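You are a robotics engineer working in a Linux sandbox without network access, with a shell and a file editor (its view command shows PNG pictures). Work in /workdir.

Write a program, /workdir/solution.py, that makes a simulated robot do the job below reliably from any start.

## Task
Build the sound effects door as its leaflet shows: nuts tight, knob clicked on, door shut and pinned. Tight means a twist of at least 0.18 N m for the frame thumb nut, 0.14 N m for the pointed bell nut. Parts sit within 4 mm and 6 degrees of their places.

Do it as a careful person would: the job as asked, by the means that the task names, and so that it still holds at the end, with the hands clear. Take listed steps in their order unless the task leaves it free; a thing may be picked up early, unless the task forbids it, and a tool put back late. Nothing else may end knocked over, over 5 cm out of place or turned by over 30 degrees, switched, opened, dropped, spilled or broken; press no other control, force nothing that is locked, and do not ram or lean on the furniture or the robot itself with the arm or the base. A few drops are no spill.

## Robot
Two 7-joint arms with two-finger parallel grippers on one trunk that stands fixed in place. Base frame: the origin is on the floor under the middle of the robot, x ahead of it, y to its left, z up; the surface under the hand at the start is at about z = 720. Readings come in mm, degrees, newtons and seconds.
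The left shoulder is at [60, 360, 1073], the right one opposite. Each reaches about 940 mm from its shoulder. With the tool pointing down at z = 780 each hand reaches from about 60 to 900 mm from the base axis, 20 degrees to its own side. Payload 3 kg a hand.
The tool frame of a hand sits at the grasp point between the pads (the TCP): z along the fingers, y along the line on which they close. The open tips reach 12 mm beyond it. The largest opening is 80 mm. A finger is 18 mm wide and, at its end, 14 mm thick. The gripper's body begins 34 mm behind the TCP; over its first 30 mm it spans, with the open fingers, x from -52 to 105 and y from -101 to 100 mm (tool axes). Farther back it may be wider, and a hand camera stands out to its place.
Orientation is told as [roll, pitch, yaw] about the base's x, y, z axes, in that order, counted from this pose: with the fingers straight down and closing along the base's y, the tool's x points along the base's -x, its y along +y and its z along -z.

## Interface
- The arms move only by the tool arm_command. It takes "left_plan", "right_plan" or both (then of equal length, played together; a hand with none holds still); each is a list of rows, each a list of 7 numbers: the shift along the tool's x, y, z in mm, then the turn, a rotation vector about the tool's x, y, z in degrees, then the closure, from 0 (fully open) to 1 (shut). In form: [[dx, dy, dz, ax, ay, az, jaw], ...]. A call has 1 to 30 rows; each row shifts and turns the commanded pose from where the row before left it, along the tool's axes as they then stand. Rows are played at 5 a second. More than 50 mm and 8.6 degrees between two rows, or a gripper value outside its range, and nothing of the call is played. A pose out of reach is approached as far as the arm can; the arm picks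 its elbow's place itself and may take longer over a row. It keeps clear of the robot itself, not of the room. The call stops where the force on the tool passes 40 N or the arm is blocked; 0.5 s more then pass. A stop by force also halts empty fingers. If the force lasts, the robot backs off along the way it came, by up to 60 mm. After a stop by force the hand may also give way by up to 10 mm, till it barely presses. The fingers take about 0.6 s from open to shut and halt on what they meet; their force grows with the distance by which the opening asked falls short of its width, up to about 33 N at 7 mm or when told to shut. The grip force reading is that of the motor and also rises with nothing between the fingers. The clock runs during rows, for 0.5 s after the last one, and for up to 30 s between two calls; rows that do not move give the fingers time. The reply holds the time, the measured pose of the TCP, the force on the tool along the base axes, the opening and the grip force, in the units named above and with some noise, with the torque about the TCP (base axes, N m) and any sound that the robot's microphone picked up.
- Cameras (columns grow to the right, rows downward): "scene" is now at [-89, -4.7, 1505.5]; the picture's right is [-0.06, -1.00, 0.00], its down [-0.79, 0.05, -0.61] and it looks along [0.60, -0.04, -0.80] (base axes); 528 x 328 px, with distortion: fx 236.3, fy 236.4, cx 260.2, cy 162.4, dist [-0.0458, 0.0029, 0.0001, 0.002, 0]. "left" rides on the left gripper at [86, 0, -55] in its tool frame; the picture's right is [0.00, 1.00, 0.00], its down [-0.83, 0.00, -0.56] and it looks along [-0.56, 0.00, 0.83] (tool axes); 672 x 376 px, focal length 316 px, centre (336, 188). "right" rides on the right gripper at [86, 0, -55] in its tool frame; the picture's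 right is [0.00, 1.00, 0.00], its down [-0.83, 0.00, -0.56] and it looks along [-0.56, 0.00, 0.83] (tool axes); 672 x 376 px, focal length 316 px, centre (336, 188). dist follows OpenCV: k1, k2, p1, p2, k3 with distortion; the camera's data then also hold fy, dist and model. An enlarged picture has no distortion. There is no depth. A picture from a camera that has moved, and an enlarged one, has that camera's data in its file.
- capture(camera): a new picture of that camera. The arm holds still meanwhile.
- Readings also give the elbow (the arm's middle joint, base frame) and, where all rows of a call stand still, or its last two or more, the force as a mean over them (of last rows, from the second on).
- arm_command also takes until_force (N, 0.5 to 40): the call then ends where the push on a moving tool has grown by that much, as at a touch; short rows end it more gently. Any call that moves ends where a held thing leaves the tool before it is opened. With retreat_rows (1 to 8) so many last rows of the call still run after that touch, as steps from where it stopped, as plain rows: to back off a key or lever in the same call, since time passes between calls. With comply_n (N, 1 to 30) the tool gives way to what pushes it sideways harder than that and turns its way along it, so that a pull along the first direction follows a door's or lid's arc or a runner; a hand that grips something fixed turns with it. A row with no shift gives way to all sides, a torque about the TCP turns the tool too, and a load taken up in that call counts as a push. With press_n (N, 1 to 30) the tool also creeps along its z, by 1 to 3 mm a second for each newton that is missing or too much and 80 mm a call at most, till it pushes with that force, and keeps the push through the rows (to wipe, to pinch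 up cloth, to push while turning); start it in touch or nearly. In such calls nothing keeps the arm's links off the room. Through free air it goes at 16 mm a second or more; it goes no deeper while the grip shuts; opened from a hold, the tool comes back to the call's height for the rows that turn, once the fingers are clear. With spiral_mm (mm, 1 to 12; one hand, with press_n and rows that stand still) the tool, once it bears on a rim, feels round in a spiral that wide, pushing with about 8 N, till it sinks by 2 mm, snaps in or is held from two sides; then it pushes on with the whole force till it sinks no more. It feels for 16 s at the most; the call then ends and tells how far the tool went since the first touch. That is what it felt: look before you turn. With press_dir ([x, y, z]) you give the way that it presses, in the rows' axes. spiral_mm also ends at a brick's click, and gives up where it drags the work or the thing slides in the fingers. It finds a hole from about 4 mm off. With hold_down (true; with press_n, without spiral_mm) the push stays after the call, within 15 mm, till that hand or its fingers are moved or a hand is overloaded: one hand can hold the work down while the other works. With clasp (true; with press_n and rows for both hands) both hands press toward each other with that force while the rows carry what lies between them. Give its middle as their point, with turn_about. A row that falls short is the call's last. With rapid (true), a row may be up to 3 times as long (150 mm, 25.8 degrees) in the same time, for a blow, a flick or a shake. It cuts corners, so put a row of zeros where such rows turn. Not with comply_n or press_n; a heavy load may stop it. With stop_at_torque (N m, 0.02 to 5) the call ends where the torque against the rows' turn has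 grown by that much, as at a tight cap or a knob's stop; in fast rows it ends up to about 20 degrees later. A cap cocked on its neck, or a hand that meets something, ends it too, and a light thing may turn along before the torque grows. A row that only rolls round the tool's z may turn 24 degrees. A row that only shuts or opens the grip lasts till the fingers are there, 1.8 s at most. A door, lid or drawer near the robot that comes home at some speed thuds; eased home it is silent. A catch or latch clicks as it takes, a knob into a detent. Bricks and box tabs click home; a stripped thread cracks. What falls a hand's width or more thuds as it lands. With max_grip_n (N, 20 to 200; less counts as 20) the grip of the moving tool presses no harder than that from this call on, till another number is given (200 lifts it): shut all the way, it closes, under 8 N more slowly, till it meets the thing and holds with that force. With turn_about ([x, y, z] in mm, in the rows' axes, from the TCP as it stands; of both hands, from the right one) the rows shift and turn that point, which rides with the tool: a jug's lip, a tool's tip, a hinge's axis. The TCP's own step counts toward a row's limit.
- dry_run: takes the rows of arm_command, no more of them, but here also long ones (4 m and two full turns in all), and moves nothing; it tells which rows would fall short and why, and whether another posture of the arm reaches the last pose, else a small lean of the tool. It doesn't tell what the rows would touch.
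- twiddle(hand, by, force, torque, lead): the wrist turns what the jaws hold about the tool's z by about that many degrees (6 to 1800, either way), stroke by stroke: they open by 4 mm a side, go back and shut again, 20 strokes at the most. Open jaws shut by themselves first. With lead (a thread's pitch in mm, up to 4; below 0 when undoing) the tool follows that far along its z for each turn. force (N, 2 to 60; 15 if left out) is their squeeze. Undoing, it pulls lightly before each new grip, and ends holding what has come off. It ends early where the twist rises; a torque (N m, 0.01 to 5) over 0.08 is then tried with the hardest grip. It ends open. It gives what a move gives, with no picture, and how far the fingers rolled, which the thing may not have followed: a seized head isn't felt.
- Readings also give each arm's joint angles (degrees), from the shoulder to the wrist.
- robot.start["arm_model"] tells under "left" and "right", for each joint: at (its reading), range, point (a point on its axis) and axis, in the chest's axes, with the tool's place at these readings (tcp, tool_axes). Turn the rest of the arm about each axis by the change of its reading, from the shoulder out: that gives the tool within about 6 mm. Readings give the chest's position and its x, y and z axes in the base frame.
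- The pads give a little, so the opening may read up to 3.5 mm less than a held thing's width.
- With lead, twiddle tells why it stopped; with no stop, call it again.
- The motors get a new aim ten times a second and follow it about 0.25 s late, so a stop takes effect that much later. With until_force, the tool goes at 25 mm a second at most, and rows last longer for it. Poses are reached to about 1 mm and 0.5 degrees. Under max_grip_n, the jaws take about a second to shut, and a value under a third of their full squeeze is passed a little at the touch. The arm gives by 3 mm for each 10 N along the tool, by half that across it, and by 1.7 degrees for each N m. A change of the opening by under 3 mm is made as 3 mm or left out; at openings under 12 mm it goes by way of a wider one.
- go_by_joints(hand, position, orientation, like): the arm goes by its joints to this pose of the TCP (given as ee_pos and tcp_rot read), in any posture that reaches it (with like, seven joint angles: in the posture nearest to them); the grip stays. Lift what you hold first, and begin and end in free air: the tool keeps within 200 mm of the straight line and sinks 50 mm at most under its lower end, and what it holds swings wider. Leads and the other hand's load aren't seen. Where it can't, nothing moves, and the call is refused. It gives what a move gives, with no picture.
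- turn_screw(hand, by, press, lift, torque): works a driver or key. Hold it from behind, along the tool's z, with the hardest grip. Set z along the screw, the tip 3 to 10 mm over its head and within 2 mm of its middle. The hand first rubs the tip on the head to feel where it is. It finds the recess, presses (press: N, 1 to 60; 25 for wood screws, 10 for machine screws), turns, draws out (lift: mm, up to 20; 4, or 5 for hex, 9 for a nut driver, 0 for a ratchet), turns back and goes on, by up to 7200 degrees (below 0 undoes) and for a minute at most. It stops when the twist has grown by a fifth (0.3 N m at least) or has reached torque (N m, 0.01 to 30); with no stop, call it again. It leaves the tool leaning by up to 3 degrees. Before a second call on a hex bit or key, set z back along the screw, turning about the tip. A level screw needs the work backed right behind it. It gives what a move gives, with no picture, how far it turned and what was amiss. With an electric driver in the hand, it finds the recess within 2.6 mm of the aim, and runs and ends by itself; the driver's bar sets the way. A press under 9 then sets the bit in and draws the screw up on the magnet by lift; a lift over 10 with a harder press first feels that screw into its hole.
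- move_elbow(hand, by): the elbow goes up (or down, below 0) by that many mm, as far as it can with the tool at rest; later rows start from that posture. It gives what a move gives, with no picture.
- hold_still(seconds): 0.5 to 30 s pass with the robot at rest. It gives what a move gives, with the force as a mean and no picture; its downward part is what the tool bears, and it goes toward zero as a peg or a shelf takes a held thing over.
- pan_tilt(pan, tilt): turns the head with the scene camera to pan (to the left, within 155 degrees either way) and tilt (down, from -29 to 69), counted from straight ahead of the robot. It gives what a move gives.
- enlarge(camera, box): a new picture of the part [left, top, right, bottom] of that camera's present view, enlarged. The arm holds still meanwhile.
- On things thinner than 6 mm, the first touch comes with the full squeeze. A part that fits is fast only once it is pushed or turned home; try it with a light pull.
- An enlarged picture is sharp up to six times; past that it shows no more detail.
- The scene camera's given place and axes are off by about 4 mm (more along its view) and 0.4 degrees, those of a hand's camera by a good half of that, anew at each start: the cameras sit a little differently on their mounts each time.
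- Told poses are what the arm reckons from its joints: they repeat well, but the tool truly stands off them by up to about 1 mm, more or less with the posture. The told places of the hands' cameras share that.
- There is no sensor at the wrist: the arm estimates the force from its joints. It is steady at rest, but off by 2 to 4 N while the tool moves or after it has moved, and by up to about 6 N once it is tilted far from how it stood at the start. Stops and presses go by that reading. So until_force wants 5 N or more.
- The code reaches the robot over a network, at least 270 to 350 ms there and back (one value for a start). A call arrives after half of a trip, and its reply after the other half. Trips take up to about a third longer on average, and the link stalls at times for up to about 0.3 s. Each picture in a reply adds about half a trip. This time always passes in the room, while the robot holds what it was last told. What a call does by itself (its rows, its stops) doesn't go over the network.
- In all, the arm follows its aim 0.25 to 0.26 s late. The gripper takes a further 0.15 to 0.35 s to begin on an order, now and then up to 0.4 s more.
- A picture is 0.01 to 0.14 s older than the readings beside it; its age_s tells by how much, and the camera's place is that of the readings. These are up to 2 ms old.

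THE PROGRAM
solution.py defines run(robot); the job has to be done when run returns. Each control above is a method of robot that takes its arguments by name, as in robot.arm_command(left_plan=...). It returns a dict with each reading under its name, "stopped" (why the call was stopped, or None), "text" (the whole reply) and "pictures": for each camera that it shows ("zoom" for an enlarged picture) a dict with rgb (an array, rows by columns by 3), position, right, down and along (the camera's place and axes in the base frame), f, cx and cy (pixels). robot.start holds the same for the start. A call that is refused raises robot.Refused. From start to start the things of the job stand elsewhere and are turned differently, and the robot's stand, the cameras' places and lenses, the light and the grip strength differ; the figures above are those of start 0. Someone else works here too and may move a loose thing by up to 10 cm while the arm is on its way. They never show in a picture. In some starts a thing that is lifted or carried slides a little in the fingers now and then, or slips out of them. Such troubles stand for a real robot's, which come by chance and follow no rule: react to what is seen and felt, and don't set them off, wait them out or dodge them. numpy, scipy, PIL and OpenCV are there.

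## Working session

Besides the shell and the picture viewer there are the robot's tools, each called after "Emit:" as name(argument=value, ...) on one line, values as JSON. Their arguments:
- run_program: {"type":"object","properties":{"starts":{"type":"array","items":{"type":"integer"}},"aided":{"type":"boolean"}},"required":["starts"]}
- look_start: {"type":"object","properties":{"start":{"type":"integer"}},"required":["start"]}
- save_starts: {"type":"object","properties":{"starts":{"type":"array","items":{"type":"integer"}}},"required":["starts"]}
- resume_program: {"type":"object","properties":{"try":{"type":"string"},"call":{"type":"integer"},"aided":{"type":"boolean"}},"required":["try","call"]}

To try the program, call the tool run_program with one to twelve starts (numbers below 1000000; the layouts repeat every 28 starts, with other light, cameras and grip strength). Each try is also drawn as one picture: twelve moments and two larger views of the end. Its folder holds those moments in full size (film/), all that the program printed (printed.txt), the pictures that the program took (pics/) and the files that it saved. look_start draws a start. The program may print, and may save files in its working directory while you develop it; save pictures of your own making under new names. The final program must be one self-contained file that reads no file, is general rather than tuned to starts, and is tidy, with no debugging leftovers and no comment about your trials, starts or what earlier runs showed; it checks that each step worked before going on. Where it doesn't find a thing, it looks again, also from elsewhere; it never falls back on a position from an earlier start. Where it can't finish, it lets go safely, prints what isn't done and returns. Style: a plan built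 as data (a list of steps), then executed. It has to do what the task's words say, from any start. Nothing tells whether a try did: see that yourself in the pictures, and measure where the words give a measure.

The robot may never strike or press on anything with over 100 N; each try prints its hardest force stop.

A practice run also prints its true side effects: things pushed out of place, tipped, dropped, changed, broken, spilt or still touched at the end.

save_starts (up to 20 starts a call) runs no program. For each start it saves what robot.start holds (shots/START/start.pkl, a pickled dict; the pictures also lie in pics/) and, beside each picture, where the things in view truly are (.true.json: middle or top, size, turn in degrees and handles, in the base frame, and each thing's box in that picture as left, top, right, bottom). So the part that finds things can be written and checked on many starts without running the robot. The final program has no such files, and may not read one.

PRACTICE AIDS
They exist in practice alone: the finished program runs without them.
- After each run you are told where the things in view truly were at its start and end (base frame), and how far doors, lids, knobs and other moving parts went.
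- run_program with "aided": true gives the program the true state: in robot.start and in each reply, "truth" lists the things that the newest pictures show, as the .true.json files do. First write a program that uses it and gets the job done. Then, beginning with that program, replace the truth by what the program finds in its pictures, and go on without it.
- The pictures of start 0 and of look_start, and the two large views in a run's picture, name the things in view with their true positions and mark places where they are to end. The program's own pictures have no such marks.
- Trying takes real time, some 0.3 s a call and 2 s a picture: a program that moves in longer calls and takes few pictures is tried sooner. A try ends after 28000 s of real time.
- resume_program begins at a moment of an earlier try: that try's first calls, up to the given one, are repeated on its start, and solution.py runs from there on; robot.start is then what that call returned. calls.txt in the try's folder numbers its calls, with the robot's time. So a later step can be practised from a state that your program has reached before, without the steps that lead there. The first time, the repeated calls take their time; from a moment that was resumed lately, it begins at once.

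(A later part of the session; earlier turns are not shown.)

```bash
cd /workdir; cat src/50_kinematics.py
```

```text
# ---------------------------------------------------------------- the arms' build

LINKS = [turn(X, tilt) @ shift(out, 0, up) for out, up, tilt in (
    (0, 0, 0), (0, 0, -90), (0, 316, 90), (82.5, 0, 90), (-82.5, 384, -90), (0, 0, 90), (88, 0, 90))]
FLANGE_TO_TOOL = shift(0, 0, 207) @ turn(Z, 180)
EASY_POSTURE = np.array([0.0, 0, 0, -110, 0, 130, 0])
LENS = shift(85.63, 0, -54.55) @ turn(Y, -34.1) @ turn(Z, 90)
HAND_VIEW = np.array([1.0, 0.56])
PAD_MIDDLE = 3.5
MOST_STRAIN = 4.0
BERTH = 15.0


def slab(low, high, at=np.eye(4)):
    return Shape().box(low, high, at=at, edges=False).solids[0]


def rod(a, b, radius):
    a, b = np.array(a, float), np.array(b, float)
    return shift((a + b) / 2) @ align(Z, b - a), np.array([radius, radius, np.linalg.norm(b - a) / 2]), True


def arm_solids(mirror):
    """The solids of the right arm, or of its mirror image, each with the link that carries it."""
    return [
        (2, rod((0, 0, -316), (0, 0, 0), 65)),
        (3, rod((0, 0, -80), (0, 0, 80), 70)),
        (4, rod((0, 0, -384), (0, 0, -200), 60)),
        (4, slab((-52, -69, -230), (52, 69, 0), shift(0, 59 * mirror, 0))),
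        (4, rod((0, -10 * mirror, 0), (0, 128 * mirror, 0), 53)),
        (5, rod((0, 0, -48 * mirror), (0, 0, 20 * mirror), 50)),
        (5, slab((0, -48, -42), (88, 50, 42))),
        (6, rod((0, 0, -85), (0, 0, 30), 46)),
    ]


PALM_SOLIDS = [
    slab((-21, -103, -100), (21, 103, -34)),
    slab((-32, -32, -102), (32, 32, -85)),
    slab((-53, -18, -82), (-28, 18, -44)),
    slab((-14, -16, -15), (14, 16, 15), shift(94, 0, -66) @ turn(Y, -34)),
    rod((30, 0, -92), (90, 0, -66), 8),
    slab((-32, -92, -152), (32, 92, -100)),
    rod((0, 0, -200), (0, 0, -108), 46),
]
FINGER_SOLIDS = [
    slab((-8.8, 0, -5.5), (8.8, 14.5, 12)),
    slab((-9.6, 8, -16), (9.6, 21, -5.5)),
    slab((-10.5, 13, -34), (10.5, 26, -16)),
]
FINGER_EDGES = [
    ((-8.75, 1.5, -5.65), (-8.75, 7, -5.65)), ((8.75, 1.5, -5.55), (8.75, 8, -5.55)),
    ((8.75, 9.8, -5), (8.75, 9.8, 9)), ((8.75, 14.7, -5), (8.75, 14.6, 9)), ((6.5, 2, 11.6), (6.5, 13, 11.6)),
    ((8.75, 16.05, -6), (10.5, 24.35, -21)), ((-8.75, 7.95, -6), (-10.5, 17.1, -21)),
]


def open_fingers():
    """The edges of the wide open fingers that the hand's own camera sees."""
    shape, facing = Shape(), unit(X - Z)
    for ends, side in itertools.product(FINGER_EDGES, (1, -1)):
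        shape.line(*(np.add(ends, 40 * Y) * (1, side, 1)), facing, facing)
    return shape


def hand_solids(tools, openings):
    """The solids of a hand, each with its poses for many tool poses."""
    spread = np.tile(np.eye(4), (len(tools), 1, 1))
    spread[:, 1, 3] = np.divide(openings, 2)
    fingers = [tools @ side @ spread for side in (np.eye(4), turn(Z, 180))]
    return carry(tools, PALM_SOLIDS) + [solid for finger in fingers for solid in carry(finger, FINGER_SOLIDS)]


@functools.cache
def shut_fingers():
    """Points on the shut fingers, in the tool's frame."""
    return skin(single(hand_solids(np.eye(4)[None], 0))[len(PALM_SOLIDS):], 3.0)


def carry(poses, solids):
    return [(poses @ at, half, is_round) for at, half, is_round in solids]


def single(solids):
    """Solids that were given with many poses, in the first of these."""
    return [(poses[0], half, is_round) for poses, half, is_round in solids]


def every(solids):
    return [(pose, half, is_round) for poses, half, is_round in solids for pose in poses]


class Kinematics:
    """One arm's joints. Angles are counted alike for both arms, whose readings mirror each other."""

    def __init__(self, side, start):
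        model = start["arm_model"][side]
        mirror = 1 if side == "right" else -1
        self.signs, self.zeros = np.array([mirror, 1, mirror, -1, mirror, -1, mirror]), 180.0 * np.eye(7)[5]
        self.links = arm_solids(mirror)
        self.shoulder = np.add(start["chest position"], model["point"][0])
        self.low, self.high = np.sort(self.from_reading(np.array(model["range"]).T), axis=0)

    def from_reading(self, angles):
        return self.signs * np.asarray(angles) + self.zeros

    def to_reading(self, joints):
        return (joints - self.zeros) * self.signs

    def frames(self, joints):
        """The poses of the seven links and of the tool, for many postures at once."""
        angles = np.radians(joints)
        spins = np.zeros(angles.shape + (4, 4)) + np.eye(4)
        spins[..., 0, 0] = spins[..., 1, 1] = np.cos(angles)
        spins[..., 1, 0], spins[..., 0, 1] = np.sin(angles), -np.sin(angles)
        poses = [shift(self.shoulder)]
        for i, link in enumerate(LINKS):
            poses.append(poses[-1] @ link @ spins[..., i, :, :])
        return np.stack(poses[1:] + [poses[-1] @ FLANGE_TO_TOOL], axis=-3)

    def tool(self, joints):
        return self.frames(joints)[..., 7, :, :]

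    def link_solids(self, joints):
        frames = self.frames(np.atleast_2d(joints))
        return [(frames[:, link] @ at, half, is_round) for link, (at, half, is_round) in self.links]

    def solve(self, goals, joints, rounds=12, ease=0.0):
        """Postures near the given ones that reach the goals, and which of them do."""
        joints = np.array(joints, float)
        for done in range(rounds + 1):
            frames = self.frames(joints)
            tool, axes = frames[:, 7], frames[:, :7, :3, 2]
            spin = Rotation.from_matrix(goals[:, :3, :3] @ tool[:, :3, :3].transpose(0, 2, 1))
            miss = np.c_[(goals[:, :3, 3] - tool[:, :3, 3]) / 300, spin.as_rotvec()]
            if done == rounds:
                return joints, np.linalg.norm(miss, axis=1) < 0.003
            slopes = np.concatenate([np.cross(axes, tool[:, None, :3, 3] - frames[:, :7, :3, 3]) / 300, axes], axis=2)
            inverse = slopes @ np.linalg.inv(slopes.transpose(0, 2, 1) @ slopes + 5e-4 * np.eye(6))
            wish = np.radians(self.relief(joints)) * ease * (done < rounds - 6)
            step = wish + (inverse @ (miss - dot(slopes.transpose(0, 2, 1), wish[:, None]))[..., None])[..., 0]
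            step *= np.minimum(1, 0.4 / np.maximum(np.abs(step).max(axis=1, keepdims=True), 1e-9))
            joints = np.clip(joints + np.degrees(step), self.low + 2, self.high - 2)

    def relief(self, joints):
        """The change of each joint that would ease the posture."""
        pushed = np.maximum(self.low + 30 - joints, 0) - np.maximum(joints - self.high + 30, 0)
        return (EASY_POSTURE - joints) * np.array([0.2, 0.1, 0.6, 0, 0.25, 0, 0]) + pushed

    def strain(self, joints):
        """Near 0 for an easy posture; above 1 close to a joint's end or to full stretch."""
        room = np.minimum(joints - self.low, self.high - joints)
        room[..., 3] = np.minimum(room[..., 3], -joints[..., 3] - 27)
        cramped = (np.maximum(30 - room, 0) / 20) ** 3
        twisted = (joints - EASY_POSTURE) / np.array([200, 200, 100, 1e4, 220, 300, 500])
        return cramped.sum(axis=-1) + (twisted ** 2).sum(axis=-1)

    def postures(self, goals):
        """For each goal a few postures that reach it, with their strains (infinite for a miss)."""
        spins = (-150, -50, 50, 150)
        seeds = np.tile(EASY_POSTURE, (len(goals), len(spins), 1))
        seeds[..., 0] = azimuth((goals[:, :3, 3] - 200 * goals[:, :3, 2] - self.shoulder).T)[:, None]
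        seeds[..., 6] = np.clip(spins, self.low[6] + 10, self.high[6] - 10)
        joints, reached = self.solve(np.repeat(goals, len(spins), axis=0), seeds.reshape(-1, 7), 36, 0.5)
        strain = np.where(reached, self.strain(joints), np.inf)
        return joints.reshape(seeds.shape), strain.reshape(seeds.shape[:2])


def height_over_table(solids):
    """The height of the lowest point of solids, each given with many poses, for each of these poses."""
    heights = []
    for poses, half, is_round in solids:
        up = np.abs(poses[:, 2, :3])
        below = np.hypot(up[:, 0], up[:, 1]) * half[0] + up[:, 2] * half[2] if is_round else up @ half
        heights.append(poses[:, 2, 3] - below - TABLE_Z)
    return np.min(heights, axis=0)


class Room:
    """What an arm must keep clear of: the table and points on all things."""

    def __init__(self, points):
        self.points, self.tree = points, cKDTree(points)

    def clearance(self, solids, enough=30.0, table=True):
        """The least distance from solids, each given with many poses, for each of these poses."""
        least = np.minimum(height_over_table(solids) if table else np.inf, np.full(len(solids[0][0]), float(enough)))
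        for poses, half, is_round in solids:
            span = np.linalg.norm(half[1:] if is_round else half)
            nearest = self.tree.query(poses[:, :3, 3], distance_upper_bound=span + enough)[0]
            for i in np.flatnonzero((nearest - span < least) & (least > -5)):
                near = self.points[self.tree.query_ball_point(poses[i, :3, 3], span + max(least[i], 0) + 1e-3)]
                local = (near - poses[i, :3, 3]) @ poses[i, :3, :3]
                least[i] = distance_to(local, half, is_round).min(initial=least[i])
        return least
```

```bash
cd /workdir && ls && wc -l src/* && cat build.sh && awk 'length>120{print FILENAME": "FNR}' src/* | head; df -h /workdir | tail -1; ls runs | tail -15
```

```text
__pycache__
build.sh
dev
dev.pkl
log.txt
mont.py
pics
pk.py
runs
shots
solution.py
src
src_bak_a
src_bak_b
src_bak_c
src_bak_d
src_bak_e
src_bak_f
src_bak_g
src_bak_h
start0
truthtab.py
v
    15 src/00_head.py
    79 src/10_geometry.py
   151 src/20_shapes.py
   204 src/30_parts.py
    78 src/40_picture.py
   128 src/45_fit.py
   244 src/47_find.py
   197 src/50_kinematics.py
   131 src/55_grips.py
   264 src/60_arm.py
   170 src/70_cell.py
   355 src/75_choice.py
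   282 src/77_survey.py
   291 src/80_skills.py
   130 src/85_actions.py
    71 src/90_plan.py
    96 src/95_run.py
  2886 total
#!/bin/bash
cd /workdir; cat src/*.py > solution.py
if [ "$1" == "dev" ]; then shift; cat dev/harness.py "$@" >> solution.py; fi
python3 -m py_compile solution.py; python3 -m pyflakes solution.py 2>/dev/null | grep -v "redefinition\|imported but" | head
/dev/vda        252G  9.5G   72G  12% /
033_start94
033_start95
033_start97
034_start117
034_start121
034_start123
034_start57
034_start68
034_start70
034_start73
034_start74
034_start76
034_start78
034_start79
034_start80
```

```bash
cd /workdir && cp -r src src_bak_i && cat src/00_head.py src/10_geometry.py src/30_parts.py src/40_picture.py
```

```text
"""Builds the sound effects door as its leaflet shows.

Lengths are in mm and angles in degrees; poses are 4x4 matrices in the base frame.
Seen from the front of the finished door, a part's x points right, y back and z up.
"""
import contextlib
import functools
import itertools
from dataclasses import dataclass

import cv2
import numpy as np
from scipy.sparse.csgraph import dijkstra
from scipy.spatial import cKDTree
from scipy.spatial.transform import Rotation


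# ---------------------------------------------------------------- geometry

X, Y, Z = np.eye(3)
TABLE_Z = 720.0
TOOL_DOWN = np.diag([-1.0, 1.0, -1.0, 1.0])
CHANCE = np.random.default_rng(0)


def unit(v):
    v = np.asarray(v, float)
    return v / np.maximum(np.linalg.norm(v, axis=-1, keepdims=True), 1e-12)


def dot(a, b):
    return np.einsum("...i,...i->...", a, b)


def frame(rotation=np.eye(3), position=(0, 0, 0)):
    pose = np.zeros(np.shape(rotation)[:-2] + (4, 4))
    pose[..., :3, :3], pose[..., :3, 3], pose[..., 3, 3] = rotation, position, 1
    return pose


def shift(*xyz):
    return frame(position=xyz[0] if len(xyz) == 1 else xyz)


def turn(axis, degrees):
    return frame(Rotation.from_rotvec(unit(axis) * degrees, degrees=True).as_matrix())


def inv(pose):
    return frame(pose[:3, :3].T, -pose[:3, :3].T @ pose[:3, 3])


def apply(pose, points):
    return np.asarray(points, float) @ pose[:3, :3].T + pose[:3, 3]


def apply_each(poses, points):
    """The points as each of many poses places them."""
    return np.float32(points) @ np.float32(poses[:, :3, :3].transpose(0, 2, 1)) + np.float32(poses[:, None, :3, 3])


def twist(pose):
    """A pose as its shift and its rotation vector."""
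    return np.r_[pose[:3, 3], Rotation.from_matrix(pose[:3, :3]).as_rotvec(degrees=True)]


def from_twist(six):
    return frame(Rotation.from_rotvec(six[..., 3:], degrees=True).as_matrix(), six[..., :3])


def gap(a, b):
    """The distance and the angle between two poses."""
    step = twist(inv(a) @ b)
    return np.linalg.norm(step[:3]), np.linalg.norm(step[3:])


def angle_between(a, b):
    return np.degrees(np.arccos(np.clip(dot(unit(a), unit(b)), -1, 1)))


def align(a, b):
    """The smallest turn that takes direction a to direction b."""
    axis = np.cross(a, b)
    if np.linalg.norm(axis) < 1e-9:
        axis = np.cross(a, X if abs(unit(a)[0]) < 0.9 else Y)
    return turn(axis, angle_between(a, b))


def heading(degrees):
    return np.array([np.cos(np.radians(degrees)), np.sin(np.radians(degrees)), 0.0])


def azimuth(v):
    return np.degrees(np.arctan2(v[1], v[0]))


# ---------------------------------------------------------------- the kit

SOCKET_X, SOCKET_Y = 70.0, 16.1
PLINTH_HEIGHT, POST_HEIGHT, TENON_LENGTH, STUD_TOP = 40.0, 165.2, 32.0, 195.2
PINTLE = np.array([6.0, -22.5, 23.8])
KNUCKLE = np.array([-63.3, -14.55, 20.15])
HINGE_SPACING = 94.35
LATCH_EYE = np.array([-4.0, -27.9, 96.15])
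HASP_EYE = np.array([66.35, -19.95, 101.5])
SPINDLE = shift(30.8, -7.85, 58.15) @ turn(X, 90)
DOOR_BACK = 13.85
DOOR_HEIGHT, LINTEL_HEIGHT, PILLAR_TOP, BELL_STUD_TOP = 157.0, 17.8, 39.3, 53.0
PIN_SHANK, PIN_LENGTH = 26.1, 42.0
DOME_SEAT, DOME_HEIGHT = 23.0, 18.4
LEAFLET_PAGE = shift(0, -94.2, 0) @ turn(X, -28.8)


def plinth_shape():
    shape = Shape().box((-115, -62.5, -38), (115, 62.5, 0), 1.4).outline((-45.1, -52.05, 0.5), (45.1, -21.9, 0.5))
    for x in (-SOCKET_X, SOCKET_X):
        shape.outline((x - 10, SOCKET_Y - 10, 0), (x + 10, SOCKET_Y + 10, 0))
    return shape


def post_shape():
    shape = Shape().box((-14, -14, 0), (14, 14, POST_HEIGHT), 1.0)
    shape.box((-9.9, -9.9, -TENON_LENGTH), (9.9, 9.9, 1), 1.0)
    return shape.lathe([(2.9, POST_HEIGHT), (2.9, STUD_TOP - 1.5), (1.7, STUD_TOP)])


def hinge_post_shape():
    shape = post_shape()
    for low, tip in ((0, 20.2), (HINGE_SPACING, 15.2)):
        at = shift(PINTLE + low * Z)
        shape.box((-13, 7.15, -17), (6.9, 8.5, -0.9), at=at).box((-5.8, -4.9, -6.75), (5.8, 8.5, 0), 0.5, at)
        shape.lathe([(2.5, 0), (2.5, tip - 2), (1.3, tip)], at)
    return shape


def latch_post_shape():
    shape = post_shape().box((-23.1, -0.8, 3.8), (-13, 7, 161.4), 0.7).box((-13, -15, 74.3), (6.8, -14, 96.1))
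    at = shift(LATCH_EYE)
    return shape.lathe([(7.75, -8.1), (7.75, 0)], at).ring(4.7, 0, at=at)


def door_shape():
    shape = Shape().box((-52.6, -6, 0), (52.6, 6, DOOR_HEIGHT), 0.7)
    for low in (0, HINGE_SPACING):
        at = shift(KNUCKLE + low * Z)
        shape.lathe([(6.2, 0), (6.2, 11)], at).ring(3.4, 11, at=at).box((13.3, 6.55, 0.8), (44.1, 9, 11.6), at=at)
    at = shift(HASP_EYE)
    shape.lathe([(7.8, -7), (7.8, 0)], at).ring(4.6, 0, at=at).box((26.7, -8, 92), (52, -5, 103.5))
    return shape.lathe([(11, -2.8), (11, 0)], SPINDLE).lathe([(2.75, 0), (2.75, 8.3), (1.75, 9.3)], SPINDLE)


def lintel_shape():
    shape = Shape().box((-98, -14, 0), (98, 14, LINTEL_HEIGHT))
    for x in (-SOCKET_X, SOCKET_X):
        shape.ring(3.8, LINTEL_HEIGHT, at=shift(x, 0, 0))
    shape.lathe([(6.8, LINTEL_HEIGHT), (6.8, PILLAR_TOP - 1), (5.8, PILLAR_TOP)])
    return shape.lathe([(3, PILLAR_TOP), (3, BELL_STUD_TOP - 1.5), (2, BELL_STUD_TOP)]).ring(2, BELL_STUD_TOP)


def dome_shape():
    shape = Shape().lathe([(25, 0), (25, 9.2), (21.1, 14.8), (11.9, 18.4)]).ring(25, 9.2, (1, 0), (0.8, 0.6))
    return shape.ring(11.9, 18.4).ring(3.1, 18.4, crease=2.0)


def rest_shape():
    shape = Shape().box((-40, -30, 0), (40, 30, 7.2), 0.7)
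    return shape.box((-40, -16.6, 7), (40, -6.85, 23.6), 0.7).box((-40, 6.85, 7), (40, 16.6, 23.6), 0.7)


def leaflet_shape():
    shape = Shape().box((-210, 0, 0), (210, 2, 300), at=LEAFLET_PAGE).box((65, -0.1, 12), (190, 0, 81), at=LEAFLET_PAGE)
    return shape.box((-200, 0, 0), (200, 2, 262), at=shift(0, 94, 0) @ turn(X, 10), edges=False)


SHAPES = {
    "plinth": plinth_shape(),
    "hinge post": hinge_post_shape(),
    "latch post": latch_post_shape(),
    "door": door_shape(),
    "lintel": lintel_shape(),
    "thumb nut": Shape().lathe([(7.7, 0), (7.7, 4.2)]).lathe([(12.9, 4.2), (12.9, 15)]).ring(3.05, 15),
    "bell nut": Shape().lathe([(10.75, 0), (10.75, 14.2), (6.7, 20.4), (0.9, 23.5)]),
    "dome": dome_shape(),
    "knob": Shape().lathe([(7.9, 0), (7.9, 12)]).lathe([(10, 12), (13.45, 13.7), (13.45, 22.5), (12.9, 23.8),
                                                        (8.2, 26.5)]),
    "pin": Shape().lathe([(1.4, 0), (2.95, 4), (2.95, PIN_SHANK)]).lathe([(6.87, PIN_SHANK), (6.87, 40.7),
                                                                          (5.6, PIN_LENGTH)]),
    "door rest": rest_shape(),
    "pin block": Shape().box((-18, -18, 0), (18, 18, 30), 1.0).outline((-3.3, -3.3, 30), (3.3, 3.3, 30)),
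    "leaflet": leaflet_shape(),
}
ROUND = ("thumb nut", "bell nut", "dome", "knob", "pin")


def resting(kind, up):
    """A part's pose over the spot of the table on which it rests with this direction up."""
    turned, edges = align(up, Z), SHAPES[kind].edges
    points = apply(turned, np.vstack([edges[:, :3] + edges[:, 12:13] * edges[:, i:i + 3] for i in (6, 9)]))
    low, high = points.min(axis=0), points.max(axis=0)
    return shift(-(low[0] + high[0]) / 2, -(low[1] + high[1]) / 2, -low[2]) @ turned


def on_table(x, y, yaw):
    return shift(x, y, TABLE_Z) @ turn(Z, yaw)


STABLE_UPS = {  # the directions that can point up as a part lies on a level top, the usual one first
    "hinge post": (-Y, X, -X, (0.69, 0.72, 0)),
    "latch post": (-Y, -X, (0.93, 0.36, 0), (0, 0.98, 0.21)),
    "door": (-Y, (0.05, 1, 0)),
    "lintel": (Z, Y, (0.34, 0, -0.94)),
    "thumb nut": (Z, -Z, X),
    "bell nut": (Z, X, (0.84, 0, -0.55)),
    "dome": (Z, -Z),
    "knob": (Z, -Z, X, (0.93, 0, 0.38)),
    "pin": (X, -Z),
}
RESTS = {kind: [resting(kind, up) for up in ups] for kind, ups in STABLE_UPS.items()}
LAID_OUT = ({kind: RESTS.get(kind, [np.eye(4)])[0] for kind in SHAPES}
            | {"plinth": shift(0, 0, PLINTH_HEIGHT), "door": shift(0, 0, 8)})


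class Thing:
    """A part of the kit, or something that stands beside it."""

    def __init__(self, name, kind):
        self.name, self.kind, self.shape = name, kind, SHAPES[kind]
        self.skin = skin(self.shape.solids, 10.0 if kind == "leaflet" else 4.0)
        self.size, self.centre = np.ptp(self.skin, axis=0).max(), self.skin.mean(axis=0)
        spins = 12 if kind in ROUND else {"lintel": 2, "pin block": 4}.get(kind, 1)
        self.symmetries = np.array([turn(Z, 360 * i / spins) for i in range(spins)])
        self.pose, self.rest = None, LAID_OUT[kind]
        self.last_seen = None
        self.fitted_by = None   # the step in which it was put in its place
        self.handy = False      # whether it lies where it can well be fitted from
        self.fast = False       # whether it has been clicked on or turned tight
        self.in_doubt = False   # whether it has to be set down and looked at anew
        self.faint = False      # whether it was once missed although it lay where it was thought to

    def body(self):
        """Some points within its painted body."""
        if self.kind == "leaflet":
            page = itertools.product(range(-200, 201, 40), [0], range(8, 190, 30))
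            return apply(LEAFLET_PAGE, [(x, y, z) for x, y, z in page if x < 50 or z > 90])
        cores = [(at, np.maximum(half - 1.5, 0.1), is_round) for at, half, is_round in self.shape.solids if half[0] > 5]
        return np.random.default_rng(0).permutation(skin(cores, 3.0))[:60]

    def surround(self, rest):
        """Points round it at which the table shows as it rests on a spot."""
        if self.kind == "leaflet":
            beside = [(x, 0, z) for x in (-222, 222) for z in range(20, 150, 30)]
            return apply(LEAFLET_PAGE, beside + [(x, 0, -12) for x in range(-200, 201, 30)])
        outward = np.array([heading(side) for side in range(0, 360, 15)])
        outline = apply(rest, self.skin) * (1, 1, 0)
        rim = outline[np.argmax(outline @ outward.T, axis=0)] + 8 * outward
        lengths = np.r_[0, np.cumsum(np.linalg.norm(np.roll(rim, -1, axis=0) - rim, axis=1))]
        evenly = np.linspace(0, lengths[-1], 25)[:-1]
        return np.transpose([np.interp(evenly, lengths, [*axis, axis[0]]) for axis in rim.T])

    def lose(self):
        self.last_seen, self.pose, self.fitted_by = self.middle(), None, None
        self.handy = self.in_doubt = False

    def spot(self):
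        """The spot of the table on which it rests."""
        ground = self.pose @ inv(self.rest)
        return on_table(*ground[:2, 3], azimuth(ground[:3, 0]))

    def rest_as_it_is(self):
        """Takes it to be loose, and to rest in its present pose on whatever is under it."""
        if self.kind in ROUND:
            self.pose = self.pose @ turn(Z, azimuth(self.pose[2]))
        self.fitted_by, self.rest = None, inv(on_table(*self.middle()[:2], 0)) @ self.pose

    def spin(self, symmetry):
        """Counts its axes anew; it stays as it is."""
        self.pose, self.rest = self.pose @ symmetry, self.rest @ symmetry

    def yaws(self, rest, step):
        """The turns about the vertical that make a difference to it as it rests."""
        if abs(rest[2, 2]) < 0.99:
            return np.arange(0, 360, step)
        return np.arange(0, 360 / len(self.symmetries), 90 if self.kind in ROUND else step)

    @property
    def firm(self):
        """Whether it stays where it is when a part falls against it."""
        return self.kind not in RESTS or bool(self.fitted_by)

    def solids(self):
        return self.shape.placed(self.pose)

    def points(self):
        return apply(self.pose, self.skin)

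    def middle(self):
        return apply(self.pose, self.centre)


# ---------------------------------------------------------------- pictures

OVERVIEW_FOCUS = 1000.0
WELL_LIT = 130      # a dim picture is brightened till its lights have this level


def told_pose(data):
    axes = Rotation.from_matrix(np.array([data["right"], data["down"], data["along"]]).T)
    return frame(axes.as_matrix(), data["position"])


def stitched(tiles):
    """The data of one picture that is pieced together from overlapping enlargements, each with its own exposure."""
    whole, centre = np.zeros((900, 1500, 3), np.float32), np.array([750, 570])
    for tile in tiles:
        scale = OVERVIEW_FOCUS / tile["f"]
        warp = np.c_[np.eye(2) * scale, centre - 0.5 - np.array([tile["cx"] - 0.5, tile["cy"] - 0.5]) * scale]
        piece = np.maximum(cv2.warpAffine(tile["rgb"], warp, (1500, 900), flags=cv2.INTER_CUBIC), 1)
        inside = cv2.warpAffine(np.ones(tile["rgb"].shape[:2], np.uint8), warp, (1500, 900))
        inside = cv2.erode(inside, np.ones((7, 7))) > 0
        shared = inside & (whole[..., 1] > 0)
        gain = np.median(whole[shared] / piece[shared]) if shared.any() else 1
        whole[inside & ~shared] = piece[inside & ~shared] * gain
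    return {"rgb": cv2.convertScaleAbs(whole), "f": OVERVIEW_FOCUS, "cx": centre[0], "cy": centre[1]}


class Picture:
    """A picture without distortion.

    Its camera sits at lens on a carrier (a tool, or the head) that stood at stance;
    blockers are the solids of the robot at that moment.
    """

    def __init__(self, data, camera, stance, lens, blockers):
        self.camera, self.stance, self.lens, self.blockers = camera, stance, lens, blockers
        gain = np.clip(WELL_LIT / max(np.percentile(data["rgb"][::4, ::4], 95), 1), 1, 6)
        self.rgb, self.eye = cv2.convertScaleAbs(np.ascontiguousarray(data["rgb"]), alpha=gain), stance @ lens
        self.f, self.centre = data["f"], np.array([data["cx"], data["cy"]]) - 0.5
        self.size = np.array(self.rgb.shape[1::-1])
        self._smooth = {}

    def project(self, points):
        return self.pixels(apply(inv(self.eye), points))

    def pixels(self, local):
        return local[..., :2] / np.maximum(local[..., 2:], 1.0) * self.f + self.centre

    def shows(self, pixels, border=0):
        return np.all((pixels >= border) & (pixels <= self.size - 1 - border), axis=-1)

    def smooth(self, sigma):
        """The picture with its shadows lifted and its grain smoothed."""
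        levels = np.sqrt(np.arange(256, dtype=np.float32) + 12) * 22
        lifted = cv2.LUT(self.rgb, levels)
        return cv2.GaussianBlur(lifted, (0, 0), sigma, dst=lifted)

    def edges_near(self, pixels, normals, reach):
        """Offsets and strengths of the strongest colour steps along each normal."""
        step = max(0.5, reach / 16)
        sigma = 0.7 if step < 1 else 1.4
        if sigma not in self._smooth:
            self._smooth[sigma] = self.smooth(sigma)
        offsets = np.arange(-reach - 2 * step, reach + 2.1 * step, step)
        tangents = normals[:, ::-1] * (1, -1)
        profile = 0
        for slide in (-1.5, 0, 1.5):
            at = (pixels + slide * tangents)[:, None] + offsets[None, :, None] * normals[:, None]
            profile = profile + cv2.remap(self._smooth[sigma], at.astype(np.float32), None, cv2.INTER_CUBIC,
                                          borderMode=cv2.BORDER_REPLICATE) / 3
        slope = np.linalg.norm(profile[:, 2:] - profile[:, :-2], axis=2) / (2 * min(step, 1.0))
        before, middle, after = slope[:, :-2], slope[:, 1:-1], slope[:, 2:]
        strength = np.where((middle >= before) & (middle > after), middle, 0)
        between = 0.5 * (after - before) / np.maximum(2 * middle - before - after, 1e-6)
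        best = np.argsort(-strength, axis=1)[:, :4]
        found = offsets[2:-2] + step * np.clip(between, -0.5, 0.5)
        return np.take_along_axis(found, best, 1), np.take_along_axis(strength, best, 1)
```

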